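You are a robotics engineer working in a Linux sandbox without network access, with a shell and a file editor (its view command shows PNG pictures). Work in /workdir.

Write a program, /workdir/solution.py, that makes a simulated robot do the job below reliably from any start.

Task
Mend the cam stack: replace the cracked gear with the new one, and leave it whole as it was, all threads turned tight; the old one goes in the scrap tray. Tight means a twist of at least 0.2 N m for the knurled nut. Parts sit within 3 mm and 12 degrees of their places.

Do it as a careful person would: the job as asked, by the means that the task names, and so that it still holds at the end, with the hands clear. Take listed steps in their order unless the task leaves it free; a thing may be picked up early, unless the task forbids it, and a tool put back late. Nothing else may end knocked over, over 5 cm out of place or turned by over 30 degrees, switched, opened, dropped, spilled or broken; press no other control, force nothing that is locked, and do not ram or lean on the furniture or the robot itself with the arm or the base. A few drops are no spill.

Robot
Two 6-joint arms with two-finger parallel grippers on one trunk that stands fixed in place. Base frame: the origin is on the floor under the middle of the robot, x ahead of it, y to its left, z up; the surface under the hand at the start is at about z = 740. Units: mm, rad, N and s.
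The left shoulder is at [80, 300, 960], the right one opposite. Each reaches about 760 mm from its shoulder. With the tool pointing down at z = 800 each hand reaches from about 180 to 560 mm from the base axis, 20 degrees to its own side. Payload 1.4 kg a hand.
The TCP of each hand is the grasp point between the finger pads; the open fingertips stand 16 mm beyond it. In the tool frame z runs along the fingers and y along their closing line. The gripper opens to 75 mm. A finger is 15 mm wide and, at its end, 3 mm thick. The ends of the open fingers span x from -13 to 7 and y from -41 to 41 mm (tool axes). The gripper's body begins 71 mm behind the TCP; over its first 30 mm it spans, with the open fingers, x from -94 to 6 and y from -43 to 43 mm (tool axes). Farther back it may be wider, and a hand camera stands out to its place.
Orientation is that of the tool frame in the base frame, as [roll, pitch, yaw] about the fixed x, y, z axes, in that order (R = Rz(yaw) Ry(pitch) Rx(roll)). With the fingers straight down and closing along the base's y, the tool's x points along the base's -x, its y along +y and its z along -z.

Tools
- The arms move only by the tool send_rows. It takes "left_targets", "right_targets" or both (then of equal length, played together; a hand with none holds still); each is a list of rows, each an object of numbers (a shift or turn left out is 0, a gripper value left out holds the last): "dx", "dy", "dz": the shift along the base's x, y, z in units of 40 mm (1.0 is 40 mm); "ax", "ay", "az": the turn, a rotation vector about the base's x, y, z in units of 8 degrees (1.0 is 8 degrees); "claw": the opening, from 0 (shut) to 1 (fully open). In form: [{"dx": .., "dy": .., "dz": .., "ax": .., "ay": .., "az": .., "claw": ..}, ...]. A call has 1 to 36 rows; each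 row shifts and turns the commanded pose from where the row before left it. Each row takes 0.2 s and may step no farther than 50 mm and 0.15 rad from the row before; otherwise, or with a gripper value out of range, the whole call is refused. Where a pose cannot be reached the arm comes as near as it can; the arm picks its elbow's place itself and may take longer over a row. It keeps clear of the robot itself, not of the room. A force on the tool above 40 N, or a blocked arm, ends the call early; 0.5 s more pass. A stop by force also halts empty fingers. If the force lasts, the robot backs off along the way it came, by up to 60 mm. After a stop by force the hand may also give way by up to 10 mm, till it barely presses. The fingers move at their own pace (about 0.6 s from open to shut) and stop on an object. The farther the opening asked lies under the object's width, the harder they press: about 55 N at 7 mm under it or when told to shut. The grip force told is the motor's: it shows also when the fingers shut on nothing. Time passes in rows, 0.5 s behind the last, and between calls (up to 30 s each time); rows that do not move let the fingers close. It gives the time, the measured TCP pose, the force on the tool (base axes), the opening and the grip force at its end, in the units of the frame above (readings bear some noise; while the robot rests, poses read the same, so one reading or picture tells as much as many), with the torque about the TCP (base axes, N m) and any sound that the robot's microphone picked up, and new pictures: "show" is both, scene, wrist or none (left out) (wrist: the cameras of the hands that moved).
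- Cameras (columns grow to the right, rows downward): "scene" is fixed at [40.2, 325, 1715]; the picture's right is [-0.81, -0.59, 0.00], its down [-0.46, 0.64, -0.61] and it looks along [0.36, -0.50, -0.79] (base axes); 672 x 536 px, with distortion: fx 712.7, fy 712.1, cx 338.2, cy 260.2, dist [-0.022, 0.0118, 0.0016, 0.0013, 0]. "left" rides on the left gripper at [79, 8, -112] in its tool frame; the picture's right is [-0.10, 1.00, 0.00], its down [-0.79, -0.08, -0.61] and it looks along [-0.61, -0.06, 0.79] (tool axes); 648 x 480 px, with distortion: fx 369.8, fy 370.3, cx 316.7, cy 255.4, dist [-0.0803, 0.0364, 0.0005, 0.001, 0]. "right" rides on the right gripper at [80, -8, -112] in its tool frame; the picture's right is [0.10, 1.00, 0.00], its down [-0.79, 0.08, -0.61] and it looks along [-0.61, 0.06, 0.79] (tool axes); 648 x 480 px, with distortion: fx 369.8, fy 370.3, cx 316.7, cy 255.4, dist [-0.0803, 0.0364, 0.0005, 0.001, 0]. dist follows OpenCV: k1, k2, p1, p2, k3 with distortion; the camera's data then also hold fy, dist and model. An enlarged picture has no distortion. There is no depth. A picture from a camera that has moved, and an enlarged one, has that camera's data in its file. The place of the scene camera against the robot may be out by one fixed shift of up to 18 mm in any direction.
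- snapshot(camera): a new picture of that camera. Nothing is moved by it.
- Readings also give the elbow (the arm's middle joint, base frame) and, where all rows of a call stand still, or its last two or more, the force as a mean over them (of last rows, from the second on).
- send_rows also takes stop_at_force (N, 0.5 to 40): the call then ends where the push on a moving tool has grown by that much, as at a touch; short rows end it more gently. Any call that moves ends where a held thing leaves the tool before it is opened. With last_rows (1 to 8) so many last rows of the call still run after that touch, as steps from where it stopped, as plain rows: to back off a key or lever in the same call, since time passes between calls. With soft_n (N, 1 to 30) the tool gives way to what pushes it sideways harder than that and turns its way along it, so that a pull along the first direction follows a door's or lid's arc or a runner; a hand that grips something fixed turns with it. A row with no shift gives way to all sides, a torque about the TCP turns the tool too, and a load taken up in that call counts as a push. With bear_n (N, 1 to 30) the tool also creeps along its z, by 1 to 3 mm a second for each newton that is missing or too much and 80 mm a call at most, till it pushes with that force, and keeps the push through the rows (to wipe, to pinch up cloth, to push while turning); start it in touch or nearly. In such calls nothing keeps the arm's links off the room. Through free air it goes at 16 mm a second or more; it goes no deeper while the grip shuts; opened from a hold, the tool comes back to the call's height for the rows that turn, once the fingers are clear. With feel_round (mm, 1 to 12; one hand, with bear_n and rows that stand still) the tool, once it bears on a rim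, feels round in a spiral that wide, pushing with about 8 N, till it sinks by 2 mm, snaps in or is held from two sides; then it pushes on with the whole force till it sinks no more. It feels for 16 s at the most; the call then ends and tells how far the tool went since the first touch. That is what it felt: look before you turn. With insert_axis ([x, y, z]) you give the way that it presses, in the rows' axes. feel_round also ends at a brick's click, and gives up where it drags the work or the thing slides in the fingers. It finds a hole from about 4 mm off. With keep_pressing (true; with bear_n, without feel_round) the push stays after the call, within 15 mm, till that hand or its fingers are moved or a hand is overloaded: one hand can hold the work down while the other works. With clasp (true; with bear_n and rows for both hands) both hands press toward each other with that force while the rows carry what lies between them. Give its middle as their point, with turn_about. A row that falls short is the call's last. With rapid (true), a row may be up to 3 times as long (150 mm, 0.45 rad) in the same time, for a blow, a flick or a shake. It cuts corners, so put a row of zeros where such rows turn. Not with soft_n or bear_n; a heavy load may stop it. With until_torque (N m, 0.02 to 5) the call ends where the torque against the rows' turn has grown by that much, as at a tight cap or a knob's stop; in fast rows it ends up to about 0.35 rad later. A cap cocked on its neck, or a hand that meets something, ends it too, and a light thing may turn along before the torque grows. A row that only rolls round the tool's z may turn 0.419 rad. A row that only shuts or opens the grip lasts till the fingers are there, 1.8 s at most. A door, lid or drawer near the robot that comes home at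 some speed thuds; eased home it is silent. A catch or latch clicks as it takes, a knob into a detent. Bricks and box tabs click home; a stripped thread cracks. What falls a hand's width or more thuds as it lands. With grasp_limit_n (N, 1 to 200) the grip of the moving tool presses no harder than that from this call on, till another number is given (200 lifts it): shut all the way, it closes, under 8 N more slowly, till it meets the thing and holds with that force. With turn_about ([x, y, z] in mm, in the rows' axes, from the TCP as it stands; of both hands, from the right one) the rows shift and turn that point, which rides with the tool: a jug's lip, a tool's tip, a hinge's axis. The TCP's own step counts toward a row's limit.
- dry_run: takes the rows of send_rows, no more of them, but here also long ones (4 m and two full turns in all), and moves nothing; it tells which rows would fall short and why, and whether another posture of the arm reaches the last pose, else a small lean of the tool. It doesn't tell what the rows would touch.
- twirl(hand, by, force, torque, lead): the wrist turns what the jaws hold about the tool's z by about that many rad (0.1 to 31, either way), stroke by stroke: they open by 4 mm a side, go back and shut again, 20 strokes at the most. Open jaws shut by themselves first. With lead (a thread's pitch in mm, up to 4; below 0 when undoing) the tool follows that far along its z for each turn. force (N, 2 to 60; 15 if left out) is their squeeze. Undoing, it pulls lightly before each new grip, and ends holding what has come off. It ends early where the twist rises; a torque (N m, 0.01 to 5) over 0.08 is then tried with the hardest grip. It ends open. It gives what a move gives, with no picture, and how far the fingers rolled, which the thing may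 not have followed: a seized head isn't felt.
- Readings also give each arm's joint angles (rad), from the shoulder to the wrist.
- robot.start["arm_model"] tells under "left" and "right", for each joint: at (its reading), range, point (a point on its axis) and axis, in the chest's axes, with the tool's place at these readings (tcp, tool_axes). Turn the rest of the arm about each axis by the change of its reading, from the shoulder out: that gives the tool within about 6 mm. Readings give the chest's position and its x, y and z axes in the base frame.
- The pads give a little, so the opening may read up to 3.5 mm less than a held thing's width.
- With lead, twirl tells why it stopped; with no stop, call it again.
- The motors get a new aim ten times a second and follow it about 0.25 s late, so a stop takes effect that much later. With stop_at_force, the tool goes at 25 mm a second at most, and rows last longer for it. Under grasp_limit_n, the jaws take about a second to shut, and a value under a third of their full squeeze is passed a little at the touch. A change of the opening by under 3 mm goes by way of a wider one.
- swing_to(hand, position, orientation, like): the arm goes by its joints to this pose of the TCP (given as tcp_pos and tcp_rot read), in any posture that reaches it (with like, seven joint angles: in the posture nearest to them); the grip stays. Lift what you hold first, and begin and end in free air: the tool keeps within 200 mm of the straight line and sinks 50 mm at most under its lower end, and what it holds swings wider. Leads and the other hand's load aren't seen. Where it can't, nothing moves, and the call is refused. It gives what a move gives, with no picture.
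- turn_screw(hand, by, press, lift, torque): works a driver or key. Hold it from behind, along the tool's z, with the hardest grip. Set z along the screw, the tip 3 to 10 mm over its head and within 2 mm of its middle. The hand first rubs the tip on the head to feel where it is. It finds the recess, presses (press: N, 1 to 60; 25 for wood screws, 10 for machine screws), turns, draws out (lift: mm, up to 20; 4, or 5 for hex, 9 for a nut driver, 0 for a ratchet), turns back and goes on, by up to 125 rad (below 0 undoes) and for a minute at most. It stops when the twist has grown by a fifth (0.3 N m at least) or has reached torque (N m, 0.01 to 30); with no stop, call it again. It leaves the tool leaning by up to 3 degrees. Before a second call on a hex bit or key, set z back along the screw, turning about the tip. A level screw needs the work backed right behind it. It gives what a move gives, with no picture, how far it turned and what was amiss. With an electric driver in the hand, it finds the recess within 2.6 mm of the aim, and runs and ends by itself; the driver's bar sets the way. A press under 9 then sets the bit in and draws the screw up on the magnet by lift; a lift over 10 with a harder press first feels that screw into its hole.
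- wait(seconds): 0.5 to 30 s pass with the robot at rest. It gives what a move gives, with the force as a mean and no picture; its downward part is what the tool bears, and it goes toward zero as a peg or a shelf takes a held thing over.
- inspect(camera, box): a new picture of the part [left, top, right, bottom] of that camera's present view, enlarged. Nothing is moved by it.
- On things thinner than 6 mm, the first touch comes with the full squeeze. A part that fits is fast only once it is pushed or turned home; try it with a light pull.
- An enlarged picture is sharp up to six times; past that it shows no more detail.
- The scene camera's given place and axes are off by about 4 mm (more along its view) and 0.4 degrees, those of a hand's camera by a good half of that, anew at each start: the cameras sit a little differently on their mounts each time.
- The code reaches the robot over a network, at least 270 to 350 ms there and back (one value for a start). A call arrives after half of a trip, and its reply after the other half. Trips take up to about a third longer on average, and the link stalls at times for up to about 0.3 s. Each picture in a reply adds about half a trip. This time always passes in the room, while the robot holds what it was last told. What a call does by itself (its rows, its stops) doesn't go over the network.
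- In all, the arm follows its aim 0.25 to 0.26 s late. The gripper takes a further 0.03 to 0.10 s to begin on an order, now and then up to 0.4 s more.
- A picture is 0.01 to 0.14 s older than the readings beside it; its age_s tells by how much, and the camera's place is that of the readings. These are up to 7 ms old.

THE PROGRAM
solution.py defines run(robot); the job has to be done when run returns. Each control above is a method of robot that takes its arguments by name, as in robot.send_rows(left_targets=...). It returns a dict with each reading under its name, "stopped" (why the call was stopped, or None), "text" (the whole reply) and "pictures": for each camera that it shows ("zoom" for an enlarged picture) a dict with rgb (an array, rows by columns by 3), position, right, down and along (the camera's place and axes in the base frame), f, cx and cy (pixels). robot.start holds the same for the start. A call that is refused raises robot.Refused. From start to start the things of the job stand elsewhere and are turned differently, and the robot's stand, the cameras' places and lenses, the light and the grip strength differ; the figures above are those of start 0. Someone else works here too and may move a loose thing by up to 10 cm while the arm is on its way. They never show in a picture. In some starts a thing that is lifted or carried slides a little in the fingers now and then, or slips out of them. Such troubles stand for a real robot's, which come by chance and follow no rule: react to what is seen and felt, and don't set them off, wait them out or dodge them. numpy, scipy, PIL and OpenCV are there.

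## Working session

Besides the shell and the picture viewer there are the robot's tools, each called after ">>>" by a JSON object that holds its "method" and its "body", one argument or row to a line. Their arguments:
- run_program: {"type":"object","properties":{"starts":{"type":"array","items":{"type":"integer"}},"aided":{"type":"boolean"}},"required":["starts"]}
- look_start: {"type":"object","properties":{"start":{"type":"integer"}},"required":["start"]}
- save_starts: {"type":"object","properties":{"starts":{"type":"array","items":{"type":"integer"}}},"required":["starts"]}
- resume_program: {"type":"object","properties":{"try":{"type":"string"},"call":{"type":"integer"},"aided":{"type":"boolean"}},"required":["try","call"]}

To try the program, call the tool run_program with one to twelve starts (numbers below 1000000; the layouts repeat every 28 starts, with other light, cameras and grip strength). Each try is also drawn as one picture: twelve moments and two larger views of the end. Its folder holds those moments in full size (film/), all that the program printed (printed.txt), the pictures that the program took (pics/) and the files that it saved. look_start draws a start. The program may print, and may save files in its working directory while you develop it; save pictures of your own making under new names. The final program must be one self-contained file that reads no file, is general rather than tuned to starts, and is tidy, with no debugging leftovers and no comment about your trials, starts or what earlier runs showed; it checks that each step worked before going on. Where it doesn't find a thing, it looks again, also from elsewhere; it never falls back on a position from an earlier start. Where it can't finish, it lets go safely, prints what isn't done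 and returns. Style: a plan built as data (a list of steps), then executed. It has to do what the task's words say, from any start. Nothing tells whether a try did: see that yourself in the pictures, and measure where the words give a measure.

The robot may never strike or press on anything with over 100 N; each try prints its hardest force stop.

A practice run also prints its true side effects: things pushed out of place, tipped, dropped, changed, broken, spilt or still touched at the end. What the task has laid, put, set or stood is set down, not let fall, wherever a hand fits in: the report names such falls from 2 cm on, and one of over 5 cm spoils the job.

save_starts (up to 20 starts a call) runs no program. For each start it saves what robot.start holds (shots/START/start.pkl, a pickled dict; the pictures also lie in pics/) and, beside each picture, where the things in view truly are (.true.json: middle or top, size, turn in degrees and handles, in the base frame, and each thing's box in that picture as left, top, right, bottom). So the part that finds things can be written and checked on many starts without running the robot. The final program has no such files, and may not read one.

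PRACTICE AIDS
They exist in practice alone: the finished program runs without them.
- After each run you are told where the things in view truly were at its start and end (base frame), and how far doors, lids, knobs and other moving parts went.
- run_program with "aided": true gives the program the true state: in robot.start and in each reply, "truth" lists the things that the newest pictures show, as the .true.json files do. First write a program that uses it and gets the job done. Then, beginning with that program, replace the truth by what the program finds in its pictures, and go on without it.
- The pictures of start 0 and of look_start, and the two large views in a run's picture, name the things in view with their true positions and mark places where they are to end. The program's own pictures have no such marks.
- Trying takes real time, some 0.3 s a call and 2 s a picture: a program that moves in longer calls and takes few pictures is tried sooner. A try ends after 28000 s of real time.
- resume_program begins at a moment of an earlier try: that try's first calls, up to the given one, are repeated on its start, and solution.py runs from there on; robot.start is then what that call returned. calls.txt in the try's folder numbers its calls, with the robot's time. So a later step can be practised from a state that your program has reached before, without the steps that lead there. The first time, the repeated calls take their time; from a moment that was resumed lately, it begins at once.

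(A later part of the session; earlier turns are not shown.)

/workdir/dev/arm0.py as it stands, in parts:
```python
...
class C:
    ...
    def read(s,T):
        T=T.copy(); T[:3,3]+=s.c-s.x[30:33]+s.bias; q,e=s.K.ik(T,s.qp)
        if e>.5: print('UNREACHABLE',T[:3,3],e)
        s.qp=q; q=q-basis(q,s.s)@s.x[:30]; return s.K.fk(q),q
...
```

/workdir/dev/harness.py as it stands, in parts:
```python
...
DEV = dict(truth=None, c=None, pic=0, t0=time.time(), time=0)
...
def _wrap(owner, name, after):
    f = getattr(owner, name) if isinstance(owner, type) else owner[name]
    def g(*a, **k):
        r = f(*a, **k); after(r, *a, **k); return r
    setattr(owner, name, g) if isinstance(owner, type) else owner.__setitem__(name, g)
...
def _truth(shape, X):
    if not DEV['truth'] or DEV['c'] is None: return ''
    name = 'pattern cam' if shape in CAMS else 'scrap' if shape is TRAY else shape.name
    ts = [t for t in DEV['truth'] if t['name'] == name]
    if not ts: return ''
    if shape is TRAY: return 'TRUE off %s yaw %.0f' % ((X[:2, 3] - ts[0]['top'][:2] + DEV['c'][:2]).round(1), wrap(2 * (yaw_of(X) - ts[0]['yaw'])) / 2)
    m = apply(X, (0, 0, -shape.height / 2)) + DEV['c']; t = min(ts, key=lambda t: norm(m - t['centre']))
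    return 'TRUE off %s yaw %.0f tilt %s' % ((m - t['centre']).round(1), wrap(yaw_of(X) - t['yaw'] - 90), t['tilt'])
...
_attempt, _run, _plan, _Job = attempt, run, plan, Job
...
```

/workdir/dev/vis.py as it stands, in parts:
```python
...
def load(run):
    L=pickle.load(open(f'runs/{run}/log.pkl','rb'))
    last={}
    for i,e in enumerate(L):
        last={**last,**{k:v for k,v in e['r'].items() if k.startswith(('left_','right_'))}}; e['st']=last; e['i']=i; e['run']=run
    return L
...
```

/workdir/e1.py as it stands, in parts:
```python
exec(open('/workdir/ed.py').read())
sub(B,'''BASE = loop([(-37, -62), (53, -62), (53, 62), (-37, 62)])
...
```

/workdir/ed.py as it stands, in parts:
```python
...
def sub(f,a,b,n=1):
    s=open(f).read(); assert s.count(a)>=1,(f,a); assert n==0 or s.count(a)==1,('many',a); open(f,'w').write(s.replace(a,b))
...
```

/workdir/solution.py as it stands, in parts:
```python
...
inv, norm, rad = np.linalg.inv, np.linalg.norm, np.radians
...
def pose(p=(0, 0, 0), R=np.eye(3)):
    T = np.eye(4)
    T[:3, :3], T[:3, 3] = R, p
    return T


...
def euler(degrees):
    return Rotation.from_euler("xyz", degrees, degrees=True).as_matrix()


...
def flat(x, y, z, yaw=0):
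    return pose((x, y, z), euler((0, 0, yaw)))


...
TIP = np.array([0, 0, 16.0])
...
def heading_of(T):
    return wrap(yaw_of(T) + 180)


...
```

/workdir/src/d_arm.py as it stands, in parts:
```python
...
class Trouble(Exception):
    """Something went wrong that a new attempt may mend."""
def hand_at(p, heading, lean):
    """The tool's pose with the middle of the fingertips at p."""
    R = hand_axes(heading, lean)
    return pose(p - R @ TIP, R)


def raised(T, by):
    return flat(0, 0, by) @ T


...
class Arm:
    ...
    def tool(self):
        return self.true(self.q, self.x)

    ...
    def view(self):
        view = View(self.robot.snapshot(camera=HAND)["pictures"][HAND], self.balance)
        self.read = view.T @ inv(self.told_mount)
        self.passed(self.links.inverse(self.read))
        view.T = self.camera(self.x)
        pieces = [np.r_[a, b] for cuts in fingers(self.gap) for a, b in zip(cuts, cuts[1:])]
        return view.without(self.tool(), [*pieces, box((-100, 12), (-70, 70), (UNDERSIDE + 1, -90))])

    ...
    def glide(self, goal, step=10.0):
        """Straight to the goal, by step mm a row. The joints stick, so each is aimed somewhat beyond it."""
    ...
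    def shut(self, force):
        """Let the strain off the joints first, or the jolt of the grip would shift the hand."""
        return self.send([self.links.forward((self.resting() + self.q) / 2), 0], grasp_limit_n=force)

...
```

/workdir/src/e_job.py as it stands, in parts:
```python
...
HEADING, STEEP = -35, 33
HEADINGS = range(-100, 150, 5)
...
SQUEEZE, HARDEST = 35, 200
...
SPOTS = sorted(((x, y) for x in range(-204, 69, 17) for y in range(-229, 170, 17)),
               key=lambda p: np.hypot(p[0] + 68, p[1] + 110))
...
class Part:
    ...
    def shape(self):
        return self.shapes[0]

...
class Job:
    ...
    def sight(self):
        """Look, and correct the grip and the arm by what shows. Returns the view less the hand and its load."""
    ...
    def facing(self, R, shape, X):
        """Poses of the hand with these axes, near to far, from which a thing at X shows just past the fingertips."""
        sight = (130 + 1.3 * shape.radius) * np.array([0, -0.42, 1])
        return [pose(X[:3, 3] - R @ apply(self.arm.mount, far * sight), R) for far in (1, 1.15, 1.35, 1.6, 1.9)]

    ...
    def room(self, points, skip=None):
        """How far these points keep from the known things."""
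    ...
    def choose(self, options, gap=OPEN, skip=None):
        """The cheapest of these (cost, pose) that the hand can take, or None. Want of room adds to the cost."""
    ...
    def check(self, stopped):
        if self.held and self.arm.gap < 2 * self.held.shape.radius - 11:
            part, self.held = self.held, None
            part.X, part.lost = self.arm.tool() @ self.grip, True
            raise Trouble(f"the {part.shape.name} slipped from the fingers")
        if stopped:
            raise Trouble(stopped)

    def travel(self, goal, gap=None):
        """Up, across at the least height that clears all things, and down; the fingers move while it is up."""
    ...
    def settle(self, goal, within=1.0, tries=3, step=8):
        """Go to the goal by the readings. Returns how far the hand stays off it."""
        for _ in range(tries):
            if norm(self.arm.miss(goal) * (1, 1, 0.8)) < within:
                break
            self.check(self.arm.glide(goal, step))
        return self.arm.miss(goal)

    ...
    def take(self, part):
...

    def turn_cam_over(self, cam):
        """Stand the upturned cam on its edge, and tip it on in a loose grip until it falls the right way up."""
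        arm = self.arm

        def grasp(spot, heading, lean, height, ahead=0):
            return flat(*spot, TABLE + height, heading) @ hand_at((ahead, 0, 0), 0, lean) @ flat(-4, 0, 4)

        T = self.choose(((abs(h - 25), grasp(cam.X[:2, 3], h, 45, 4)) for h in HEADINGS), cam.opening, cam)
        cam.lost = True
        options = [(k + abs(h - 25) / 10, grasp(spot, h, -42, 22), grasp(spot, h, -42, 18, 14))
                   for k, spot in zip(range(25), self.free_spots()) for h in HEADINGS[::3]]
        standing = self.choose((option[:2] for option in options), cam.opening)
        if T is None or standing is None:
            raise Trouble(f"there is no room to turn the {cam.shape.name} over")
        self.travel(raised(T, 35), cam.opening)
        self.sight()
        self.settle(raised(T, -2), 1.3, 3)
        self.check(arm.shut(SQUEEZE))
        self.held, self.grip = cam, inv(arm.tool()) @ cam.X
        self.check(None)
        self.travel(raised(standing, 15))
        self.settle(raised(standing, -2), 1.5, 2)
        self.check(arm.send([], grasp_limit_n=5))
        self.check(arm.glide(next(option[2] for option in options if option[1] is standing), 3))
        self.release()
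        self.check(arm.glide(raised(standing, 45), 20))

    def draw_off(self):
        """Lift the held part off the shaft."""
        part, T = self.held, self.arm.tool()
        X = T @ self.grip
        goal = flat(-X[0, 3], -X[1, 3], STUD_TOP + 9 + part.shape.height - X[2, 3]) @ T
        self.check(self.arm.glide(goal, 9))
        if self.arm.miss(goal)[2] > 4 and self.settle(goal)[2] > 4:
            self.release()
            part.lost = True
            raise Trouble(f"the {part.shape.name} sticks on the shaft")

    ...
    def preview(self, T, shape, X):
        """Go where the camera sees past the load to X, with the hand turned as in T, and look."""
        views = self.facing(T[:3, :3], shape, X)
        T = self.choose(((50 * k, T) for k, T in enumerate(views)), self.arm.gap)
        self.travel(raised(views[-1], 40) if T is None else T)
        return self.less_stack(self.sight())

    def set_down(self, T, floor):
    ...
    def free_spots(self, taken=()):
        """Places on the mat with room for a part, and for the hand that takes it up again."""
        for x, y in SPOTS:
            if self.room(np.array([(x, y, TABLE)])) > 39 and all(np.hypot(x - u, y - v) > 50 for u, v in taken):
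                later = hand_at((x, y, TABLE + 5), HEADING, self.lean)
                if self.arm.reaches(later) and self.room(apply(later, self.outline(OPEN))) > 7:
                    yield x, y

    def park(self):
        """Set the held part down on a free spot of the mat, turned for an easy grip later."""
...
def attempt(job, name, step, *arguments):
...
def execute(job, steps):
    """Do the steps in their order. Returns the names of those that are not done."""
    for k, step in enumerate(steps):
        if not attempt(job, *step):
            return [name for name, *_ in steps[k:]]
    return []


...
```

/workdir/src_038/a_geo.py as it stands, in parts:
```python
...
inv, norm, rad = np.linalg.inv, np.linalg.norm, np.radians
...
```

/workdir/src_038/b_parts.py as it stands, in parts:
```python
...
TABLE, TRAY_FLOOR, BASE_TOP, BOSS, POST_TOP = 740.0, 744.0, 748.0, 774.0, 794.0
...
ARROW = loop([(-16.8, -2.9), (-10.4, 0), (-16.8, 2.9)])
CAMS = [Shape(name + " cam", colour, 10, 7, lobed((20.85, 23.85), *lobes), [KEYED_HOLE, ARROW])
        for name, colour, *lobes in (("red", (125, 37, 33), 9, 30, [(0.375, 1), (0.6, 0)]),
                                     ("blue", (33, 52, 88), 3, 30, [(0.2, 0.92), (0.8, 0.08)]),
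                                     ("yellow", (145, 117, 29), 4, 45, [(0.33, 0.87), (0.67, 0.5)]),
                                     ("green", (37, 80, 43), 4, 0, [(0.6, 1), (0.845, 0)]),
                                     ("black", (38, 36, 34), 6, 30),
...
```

View /workdir/runs/039_start230/film.png

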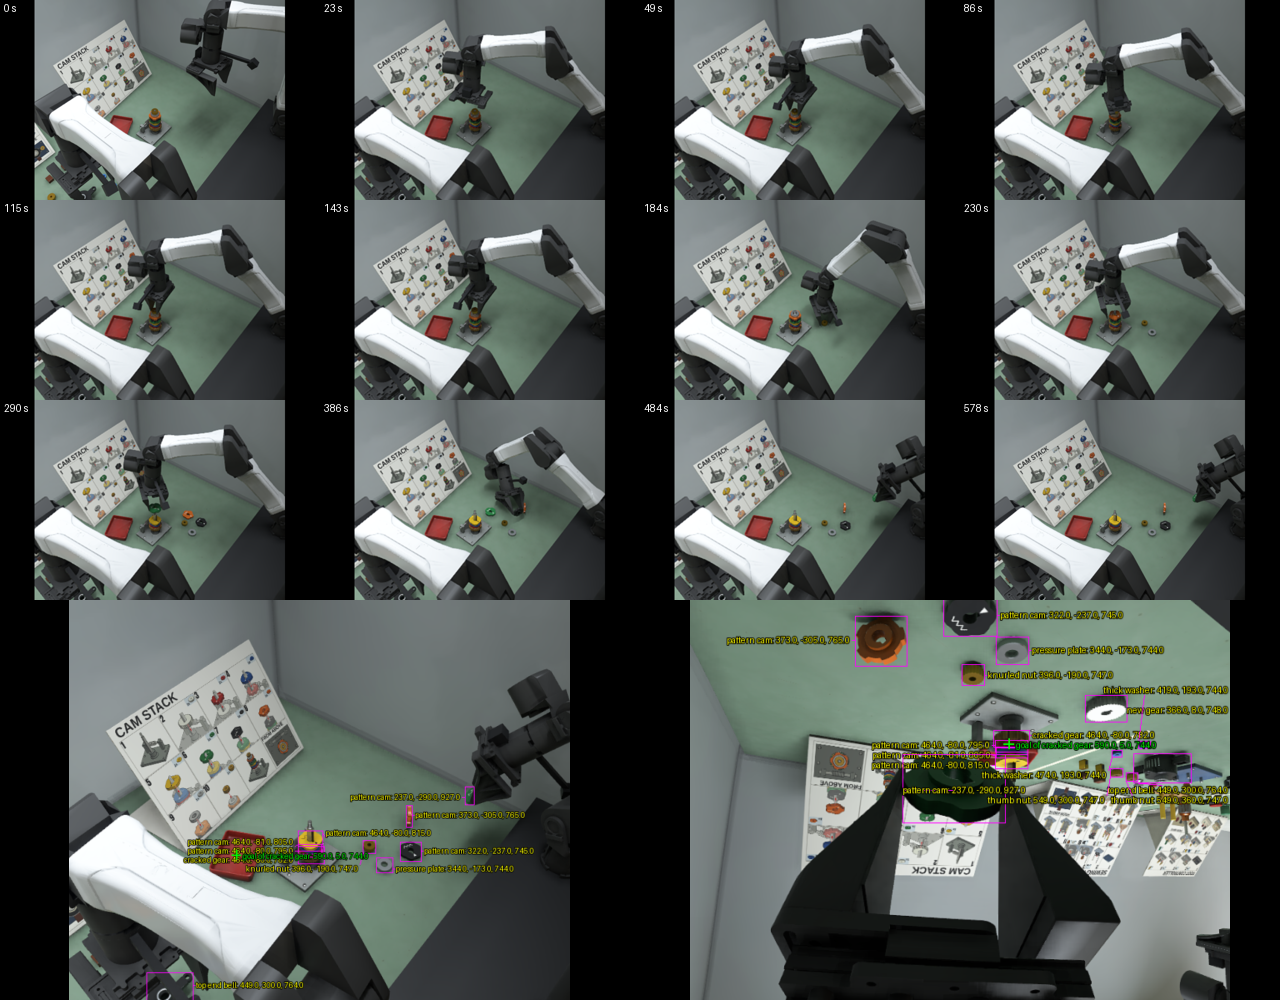

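```bash
cd /workdir; cat > tmp/stand.py <<'EOF'
import pickle,glob,sys
exec(open('solution.py').read())
np.set_printoptions(precision=1,suppress=True,linewidth=220)
for f in sorted(glob.glob('runs/%s_start*/log.pkl'%sys.argv[1])):
    L=pickle.load(open(f,'rb'))
    c=np.array([t for t in L[0]['r']['truth'] if t['name']=='cracked gear'][0]['centre'])*[1,1,0]
    for i,l in enumerate(L):
        if 'tool' in l and l['r'].get('truth'):
            T=l['tool']
            if T[2,3]>780 or -T[2,2]>0.8: continue
            h=heading_of(T); spot=(T@flat(4,0,-4)@pose(TIP))[:3,3]
            ts=[t for t in l['r']['truth'] if t['name']=='pattern cam']
            if not ts: continue
            t=min(ts,key=lambda t:norm(spot+c-t['centre']))
            d=(np.array(t['centre'])-c-spot)@euler((0,0,h))
            print(f[5:17],i,'gap %.0f'%l['gap'],'spot z %.1f'%spot[2],'d',d,'tilt',t['tilt'])
EOF
python3 tmp/stand.py 039; python3 tmp/stand.py 038
```

```text
039_start103 195 gap 47 spot z 762.4 d [-1.5 -2.7  3.6] tilt 88
039_start103 233 gap 44 spot z 763.0 d [-0.3 -0.7  1. ] tilt 92
039_start103 271 gap 47 spot z 761.2 d [-1.6 -0.8  2.8] tilt 89
039_start211 186 gap 47 spot z 759.5 d [-2.2 -1.4  3.5] tilt 88
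039_start211 224 gap 44 spot z 763.9 d [-0.5 -2.1  0.1] tilt 94
039_start211 265 gap 47 spot z 762.5 d [ 0.2 -1.2  2.5] tilt 88
039_start212 170 gap 46 spot z 759.8 d [-2.9 -3.8  4.2] tilt 90
039_start212 207 gap 44 spot z 762.5 d [0.4 1.4 1.5] tilt 107
039_start212 342 gap 47 spot z 760.6 d [1.1 0.5 1.4] tilt 92
039_start215 197 gap 47 spot z 758.2 d [-1.5 -1.5  4.8] tilt 88
039_start215 235 gap 43 spot z 761.7 d [-1.9 -1.6  2.3] tilt 89
039_start215 273 gap 47 spot z 768.3 d [-1.8 -1.5  1.7] tilt 90
039_start228 205 gap 46 spot z 761.6 d [ 2.3 -2.4  1.4] tilt 88
039_start229 182 gap 47 spot z 759.6 d [-1.2 -1.2  3.4] tilt 88
039_start229 220 gap 43 spot z 761.1 d [0.9 1.6 2.9] tilt 90
039_start230 170 gap 47 spot z 761.6 d [ 1.6 -2.8  3.4] tilt 89
039_start230 207 gap 43 spot z 760.5 d [2.1 2.1 3.5] tilt 88
039_start230 249 gap 47 spot z 760.4 d [3.2 0.2 1.6] tilt 132
039_start231 202 gap 44 spot z 772.3 d [-3.7  0.3  1.7] tilt 92
038_start103 187 gap 62 spot z 762.1 d [-47.2 -24.2 -17.1] tilt 0
038_start103 193 gap 0 spot z 758.9 d [-45.6 -25.5 -13.9] tilt 0
038_start103 195 gap 68 spot z 759.2 d [-45.2 -25.9 -14.2] tilt 0
038_start103 262 gap 63 spot z 763.7 d [-32.1  -3.1 -18.7] tilt 0
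038_start103 267 gap 0 spot z 758.4 d [-30.5  -3.7 -13.4] tilt 0
038_start103 269 gap 68 spot z 757.3 d [-30.6  -3.5 -12.3] tilt 0
038_start211 185 gap 62 spot z 762.2 d [-1.4 -3.1  0.8] tilt 90
038_start211 193 gap 63 spot z 759.2 d [ 17.2   1.3 -14.2] tilt 180
038_start211 243 gap 63 spot z 762.4 d [-2.4 -5.3  0.6] tilt 90
038_start211 249 gap 0 spot z 758.8 d [-32.7  -1.6 -13.8] tilt 180
038_start211 251 gap 68 spot z 758.4 d [-33.1  -1.8 -13.4] tilt 180
038_start211 292 gap 63 spot z 764.2 d [-5.5 -2.8 -1.2] tilt 90
038_start211 298 gap 0 spot z 758.5 d [-8.1 18.1  4.5] tilt 90
038_start211 300 gap 68 spot z 758.1 d [-15.5  41.2   4.9] tilt 90
038_start211 456 gap 62 spot z 761.7 d [-5.9 -9.   1.3] tilt 89
038_start211 461 gap 0 spot z 756.9 d [-48.   -3.5  -8.9] tilt 13
038_start211 463 gap 68 spot z 756.5 d [-48.1  -2.9  -8.5] tilt 13
038_start211 502 gap 63 spot z 763.4 d [-0.8 -0.7  0.6] tilt 90
038_start211 509 gap 63 spot z 758.1 d [  1.6  -0.1 -13.1] tilt 180
038_start211 571 gap 63 spot z 762.5 d [-2.9  3.6  0.5] tilt 90
038_start211 577 gap 62 spot z 759.3 d [ 15.7  -1.2 -14.3] tilt 0
038_start212 199 gap 63 spot z 762.7 d [-2.5 -7.5 -0.7] tilt 90
038_start212 207 gap 63 spot z 758.1 d [ 15.    2.  -13.1] tilt 180
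038_start212 250 gap 62 spot z 763.6 d [-3.9  7.3 -0.6] tilt 90
038_start212 256 gap 36 spot z 758.8 d [-2.7  5.2  8.2] tilt 50
038_start212 258 gap 68 spot z 758.6 d [ -2.1  10.9 -13.6] tilt 0
038_start212 289 gap 63 spot z 763.4 d [-2.4  4.4 -0.4] tilt 90
038_start212 297 gap 62 spot z 758.7 d [ 13.7  -0.7 -13.7] tilt 180
038_start212 372 gap 62 spot z 764.7 d [-2.6  1.8 -1.7] tilt 90
038_start212 378 gap 35 spot z 759.9 d [-0.8  5.4  6.1] tilt 50
038_start212 380 gap 68 spot z 759.1 d [  2.1   9.6 -14.1] tilt 0
038_start215 212 gap 63 spot z 761.6 d [-2.5  0.3  1.4] tilt 90
038_start215 220 gap 63 spot z 759.0 d [ 13.8  -4.8 -14. ] tilt 180
038_start215 307 gap 62 spot z 761.9 d [-2.2 -6.6 -0.9] tilt 90
038_start215 315 gap 63 spot z 759.3 d [ 10.    0.8 -14.3] tilt 0
038_start215 354 gap 62 spot z 763.7 d [-5.3 -8.3 -0.7] tilt 90
038_start215 361 gap 62 spot z 758.6 d [ 10.6  -0.4 -13.6] tilt 180
038_start215 445 gap 63 spot z 763.0 d [-29.2  -4.1 -18. ] tilt 0
038_start215 451 gap 0 spot z 758.1 d [-28.1  -3.4 -13.1] tilt 0
038_start215 453 gap 68 spot z 757.8 d [-28.6  -2.5 -12.8] tilt 0
038_start228 199 gap 62 spot z 762.4 d [-2.9 -8.3 -0.4] tilt 90
038_start228 206 gap 63 spot z 759.1 d [  9.   -1.2 -14.1] tilt 180
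038_start228 250 gap 62 spot z 762.5 d [-0.2  6.9 -0.5] tilt 85
038_start228 257 gap 62 spot z 759.2 d [  2.4  -0.4 -14.2] tilt 0
038_start228 292 gap 62 spot z 764.1 d [ 1.7  0.5 -1.1] tilt 90
038_start228 300 gap 62 spot z 760.2 d [ 18.   -2.4 -15.2] tilt 180
038_start228 339 gap 63 spot z 764.2 d [-25.2  -0.9 -19.2] tilt 180
038_start228 344 gap 0 spot z 758.9 d [-24.9   1.5 -13.9] tilt 180
038_start228 346 gap 68 spot z 759.2 d [-24.6   1.3 -14.2] tilt 180
038_start228 379 gap 63 spot z 761.3 d [-26.3   3.3 -16.3] tilt 180
038_start228 385 gap 0 spot z 758.9 d [-26.    5.9 -13.9] tilt 180
038_start228 387 gap 68 spot z 757.5 d [-24.8   5.7 -12.5] tilt 180
038_start228 429 gap 62 spot z 763.1 d [-25.    1.9 -18.1] tilt 180
038_start228 434 gap 0 spot z 758.4 d [-23.4   3.7 -13.4] tilt 180
038_start228 436 gap 68 spot z 757.2 d [-22.5   3.2 -12.2] tilt 180
038_start228 471 gap 14 spot z 747.4 d [-36.  -16.5  -2.4] tilt 180
038_start228 473 gap 68 spot z 747.3 d [-36.  -16.4  -2.3] tilt 180
038_start228 508 gap 62 spot z 762.5 d [-26.2  -2.6 -17.5] tilt 180
038_start228 513 gap 0 spot z 757.3 d [-22.8  -1.7 -12.3] tilt 180
038_start228 515 gap 68 spot z 756.4 d [-23.   -1.7 -11.4] tilt 180
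038_start228 555 gap 63 spot z 763.4 d [-27.8  -0.1 -18.4] tilt 180
038_start228 560 gap 0 spot z 758.6 d [-24.8   1.4 -13.6] tilt 180
038_start228 562 gap 68 spot z 757.5 d [-24.    1.  -12.5] tilt 180
038_start228 621 gap 63 spot z 763.4 d [-21.9   2.5 -18.4] tilt 180
038_start228 626 gap 0 spot z 759.7 d [-20.1   4.  -14.7] tilt 180
038_start228 628 gap 69 spot z 758.4 d [-18.9   3.6 -13.4] tilt 180
038_start228 660 gap 63 spot z 761.0 d [-14.9  -2.9 -16. ] tilt 180
038_start228 665 gap 0 spot z 760.2 d [-12.5  -2.4 -15.2] tilt 180
038_start228 667 gap 68 spot z 759.6 d [-12.3  -3.1 -14.6] tilt 180
038_start228 698 gap 62 spot z 762.1 d [-27.4   0.4 -17.1] tilt 180
038_start228 704 gap 0 spot z 758.2 d [-26.6   1.8 -13.2] tilt 180
038_start228 706 gap 68 spot z 757.8 d [-26.9   1.8 -12.8] tilt 180
038_start228 776 gap 63 spot z 761.2 d [-25.9   5.  -16.2] tilt 180
038_start228 781 gap 0 spot z 759.5 d [-25.    6.9 -14.5] tilt 180
038_start228 783 gap 68 spot z 759.1 d [-25.4   6.5 -14.1] tilt 180
038_start228 813 gap 63 spot z 762.5 d [-25.2   2.1 -17.5] tilt 180
038_start228 818 gap 0 spot z 758.6 d [-23.8   2.3 -13.6] tilt 180
038_start228 820 gap 69 spot z 757.2 d [-23.7   2.2 -12.2] tilt 180
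038_start228 854 gap 63 spot z 763.4 d [-19.1  -0.2 -18.4] tilt 180
038_start228 860 gap 0 spot z 758.5 d [-17.   -0.3 -13.5] tilt 180
038_start228 862 gap 68 spot z 758.2 d [-16.6  -0.6 -13.2] tilt 180
038_start228 895 gap 63 spot z 762.3 d [-10.8  -0.1 -17.3] tilt 180
038_start228 900 gap 0 spot z 757.7 d [ -8.4   1.2 -12.7] tilt 180
038_start228 902 gap 67 spot z 756.8 d [ -8.8   1.6 -11.8] tilt 180
038_start228 947 gap 64 spot z 759.7 d [-14.2  -2.2 -14.7] tilt 180
038_start228 953 gap 1 spot z 758.7 d [-13.9  -1.6 -13.7] tilt 180
038_start229 178 gap 63 spot z 763.7 d [-3.5 -6.1 -0.7] tilt 90
038_start229 186 gap 63 spot z 759.0 d [ 10.5  -1.3 -14. ] tilt 180
038_start229 514 gap 62 spot z 769.5 d [-6.3 -6.4 -5.5] tilt 90
038_start229 520 gap 0 spot z 758.6 d [  8.4  26.4 -13.6] tilt 180
038_start229 522 gap 68 spot z 762.0 d [  8.6  46.6 -17. ] tilt 180
038_start230 223 gap 63 spot z 763.4 d [ 2.3  3.1 -0.4] tilt 90
038_start230 231 gap 62 spot z 758.2 d [  5.7  -4.1 -13.2] tilt 180
038_start230 277 gap 63 spot z 761.6 d [ 1.1 -2.3  1.4] tilt 90
038_start230 284 gap 62 spot z 758.9 d [ 12.   -2.4 -13.9] tilt 0
038_start99/ 224 gap 62 spot z 764.5 d [ 3.2 -2.5  0.5] tilt 90
038_start99/ 231 gap 62 spot z 759.1 d [ 17.4  -2.6 -14.1] tilt 180
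038_start99/ 271 gap 62 spot z 763.5 d [ 0.3 -0.6  0.5] tilt 90
038_start99/ 277 gap 62 spot z 758.8 d [ 10.4   7.4 -13.8] tilt 0
038_start99/ 356 gap 63 spot z 763.6 d [-0.6  4.5 -0.6] tilt 90
038_start99/ 362 gap 62 spot z 758.5 d [  8.4   0.8 -13.5] tilt 180
038_start99/ 421 gap 63 spot z 764.9 d [-1.2  4.  -1.9] tilt 90
038_start99/ 427 gap 63 spot z 757.9 d [ 10.3   3.8 -12.9] tilt 0
```

```bash
cd /workdir; cat > tmp/p.py <<'EOF'
exec(open('/workdir/ed.py').read())
s = open(J).read()
a = s.index('    def turn_cam_over'); b = s.index('    def draw_off')
s = s[:a] + '''    def turn_cam_over(self, cam):
        """Stand the upturned cam on its edge, grip it anew, and tip it on until it falls the right way up."""
        arm = self.arm

        def by_corners(spot, height, heading, lean):
            return hand_at((*spot, TABLE + height), heading, lean) @ flat(-4, 0, 4)

        def close_at(T):
            self.settle(T, 1.3, 3)
            self.check(arm.shut(SQUEEZE))
            self.held, self.grip = cam, inv(arm.tool()) @ cam.X
            self.check(None)

        lying = self.choose(((abs(h - 25), by_corners(cam.X[:2, 3], 4, h, 45)) for h in HEADINGS), cam.opening, cam)
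        cam.lost = True
        options = [(k + abs(h - 25) / 10, by_corners(spot, 22, h, -43), spot, h)
                   for k, spot in zip(range(25), self.free_spots()) for h in HEADINGS[::3]]
        standing = self.choose((option[:2] for option in options), cam.opening)
        if lying is None or standing is None:
            raise Trouble(f"there is no room to turn the {cam.shape.name} over")
        spot, heading = next(option[2:] for option in options if option[1] is standing)
        self.travel(raised(lying, 35), cam.opening)
        self.sight()
        close_at(raised(lying, -1.5))
        self.travel(raised(standing, 15))
        self.settle(raised(standing, -1.5), 1.5, 2)
        self.release()
        close_at(hand_at((*spot, TABLE + 14), heading, 0))
        self.settle(hand_at((*spot, TABLE + 16), heading, -40), 1.5, 2)
        self.release()
        self.check(arm.glide(raised(standing, 45), 20))

''' + s[b:]
open(J, 'w').write(s)
sub(J, '''        for x, y in SPOTS:
            if self.room(np.array([(x, y, TABLE)])) > 39 and all(np.hypot(x - u, y - v) > 50 for u, v in taken):
                later = hand_at((x, y, TABLE + 5), HEADING, self.lean)
''', '''        heading, lean = (25, 45) if self.held and self.held.upturned else (HEADING, self.lean)
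        for x, y in SPOTS:
            if self.room(np.array([(x, y, TABLE)])) > 39 and all(np.hypot(x - u, y - v) > 50 for u, v in taken):
                later = hand_at((x, y, TABLE + 5), heading, lean)
''')
sub(J, '''        views = self.facing(T[:3, :3], shape, X)
        T = self.choose(((50 * k, T) for k, T in enumerate(views)), self.arm.gap)
        self.travel(raised(views[-1], 40) if T is None else T)
''', '''        views = self.facing(T[:3, :3], shape, X)
        views += [raised(view, 40) for view in reversed(views)]
        best = self.choose(((50 * k, view) for k, view in enumerate(views)), self.arm.gap)
        self.travel(raised(T, 80) if best is None else best)
''')
EOF
python3 tmp/p.py; sed -n '/^def is_free/,/^$/p' src/c_vision.py; sed -n '/^def is_free/,$p' src/c_vision.py | head -30
cat > dev/extra.py <<'EOF'

def _cams(near):
    ts = [t for t in DEV['truth'] or [] if t['name'] == 'pattern cam' and t['centre'][2] < 785]
    ts = sorted(ts, key=lambda t: norm((np.array(t['centre']) - DEV['c'])[:2] - near))[:1]
    return ' | '.join('%s t%d' % ((np.array(t['centre']) - DEV['c']).round(0), t['tilt']) for t in ts)
_wrap(globals(), 'arrow_contrast', lambda r, v, X: print('     ARROW %.2f' % r, _truth(CAMS[0], X)))
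_rl = Job.release
def release(job):
    _rl(job)
    if DEV.get('flip'):
        job.arm.view(); DEV['flip'] += ' rel ' + _cams(job.arm.tool()[:2, 3]).split()[-1]
Job.release = release
_tco = Job.turn_cam_over
def turn_cam_over(job, cam):
    DEV['flip'] = 'FLIP %s %s' % (cam.shape.name[:3], _cams(cam.X[:2, 3])); print('     flip')
    try: _tco(job, cam)
    finally:
        job.arm.view(); print(DEV['flip'], 'end', _cams(job.arm.tool()[:2, 3])); DEV['flip'] = False
Job.turn_cam_over = turn_cam_over
def _upset(job, cam):
    for _ in range(3):
        job.take(cam)
        if cam.upturned: return job.park()
        cam.upturned = True; job.park(); job.turn_cam_over(cam)
def _run(robot):
    job = Job(robot); P = _plan(job)
    if execute(job, P[:13]): return
    n = int(robot.start['right_tcp_pos'][0] * 10) % 3
    for cam in (job.cams[n], job.cams[n + 3]):
        attempt(job, 'upset', _upset, job, cam)
    print('UNDONE', execute(job, P[13:]), job.askew)
    attempt(job, "clear the hand", job.withdraw)
EOF
./mk.sh 99
```

```text
def is_free(view, X, radius):
    """Whether nothing but mat shows within radius of X."""
    rgb = view.plan(X, radius, 1)
    disc = (drawn([(circle(radius), 1)], radius, 1) > 0) & shows(rgb)
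    return disc.sum() > radius ** 2 and is_mat(rgb)[disc].mean() > 0.97

def is_free(view, X, radius):
    """Whether nothing but mat shows within radius of X."""
    rgb = view.plan(X, radius, 1)
    disc = (drawn([(circle(radius), 1)], radius, 1) > 0) & shows(rgb)
    return disc.sum() > radius ** 2 and is_mat(rgb)[disc].mean() > 0.97


def grain(image, floor):
    """The direction of edges as two channels of the doubled angle, with strengths up to 1."""
    gx, gy = (np.atleast_3d(cv2.Sobel(image, -1, *d, scale=1 / 8)) for d in ((1, 0), (0, 1)))
    total = (gx * gx + gy * gy).sum(2) + floor ** 2
    return (gx * gx - gy * gy).sum(2) / total, 2 * (gx * gy).sum(2) / total


def edge_field(rgb):
    return np.array(grain(blurred(np.log(rgb + 30), 0.8), 0.012))


def edge_match(field, drawing, floor=40):
    """At each place, how well the picture's edges run along those of the drawing."""
    model = grain(blurred(drawing, 0.8), floor)
    weight = np.hypot(*model)
    match = sum(map(summed, np.nan_to_num(field), model))
    return match / np.maximum(summed(~np.isnan(field[0]), weight), weight.sum() / 2)


def spot_part(view, shape, X, reach, turned):
    """The best match of a thing's top in the plane of X, within reach and turned by so many degrees at most."""
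    eye = view.eye(X)
    scale = np.clip(0.8 * view.f[0] / norm(eye), 1, 3) if reach < 40 else 1.0
```

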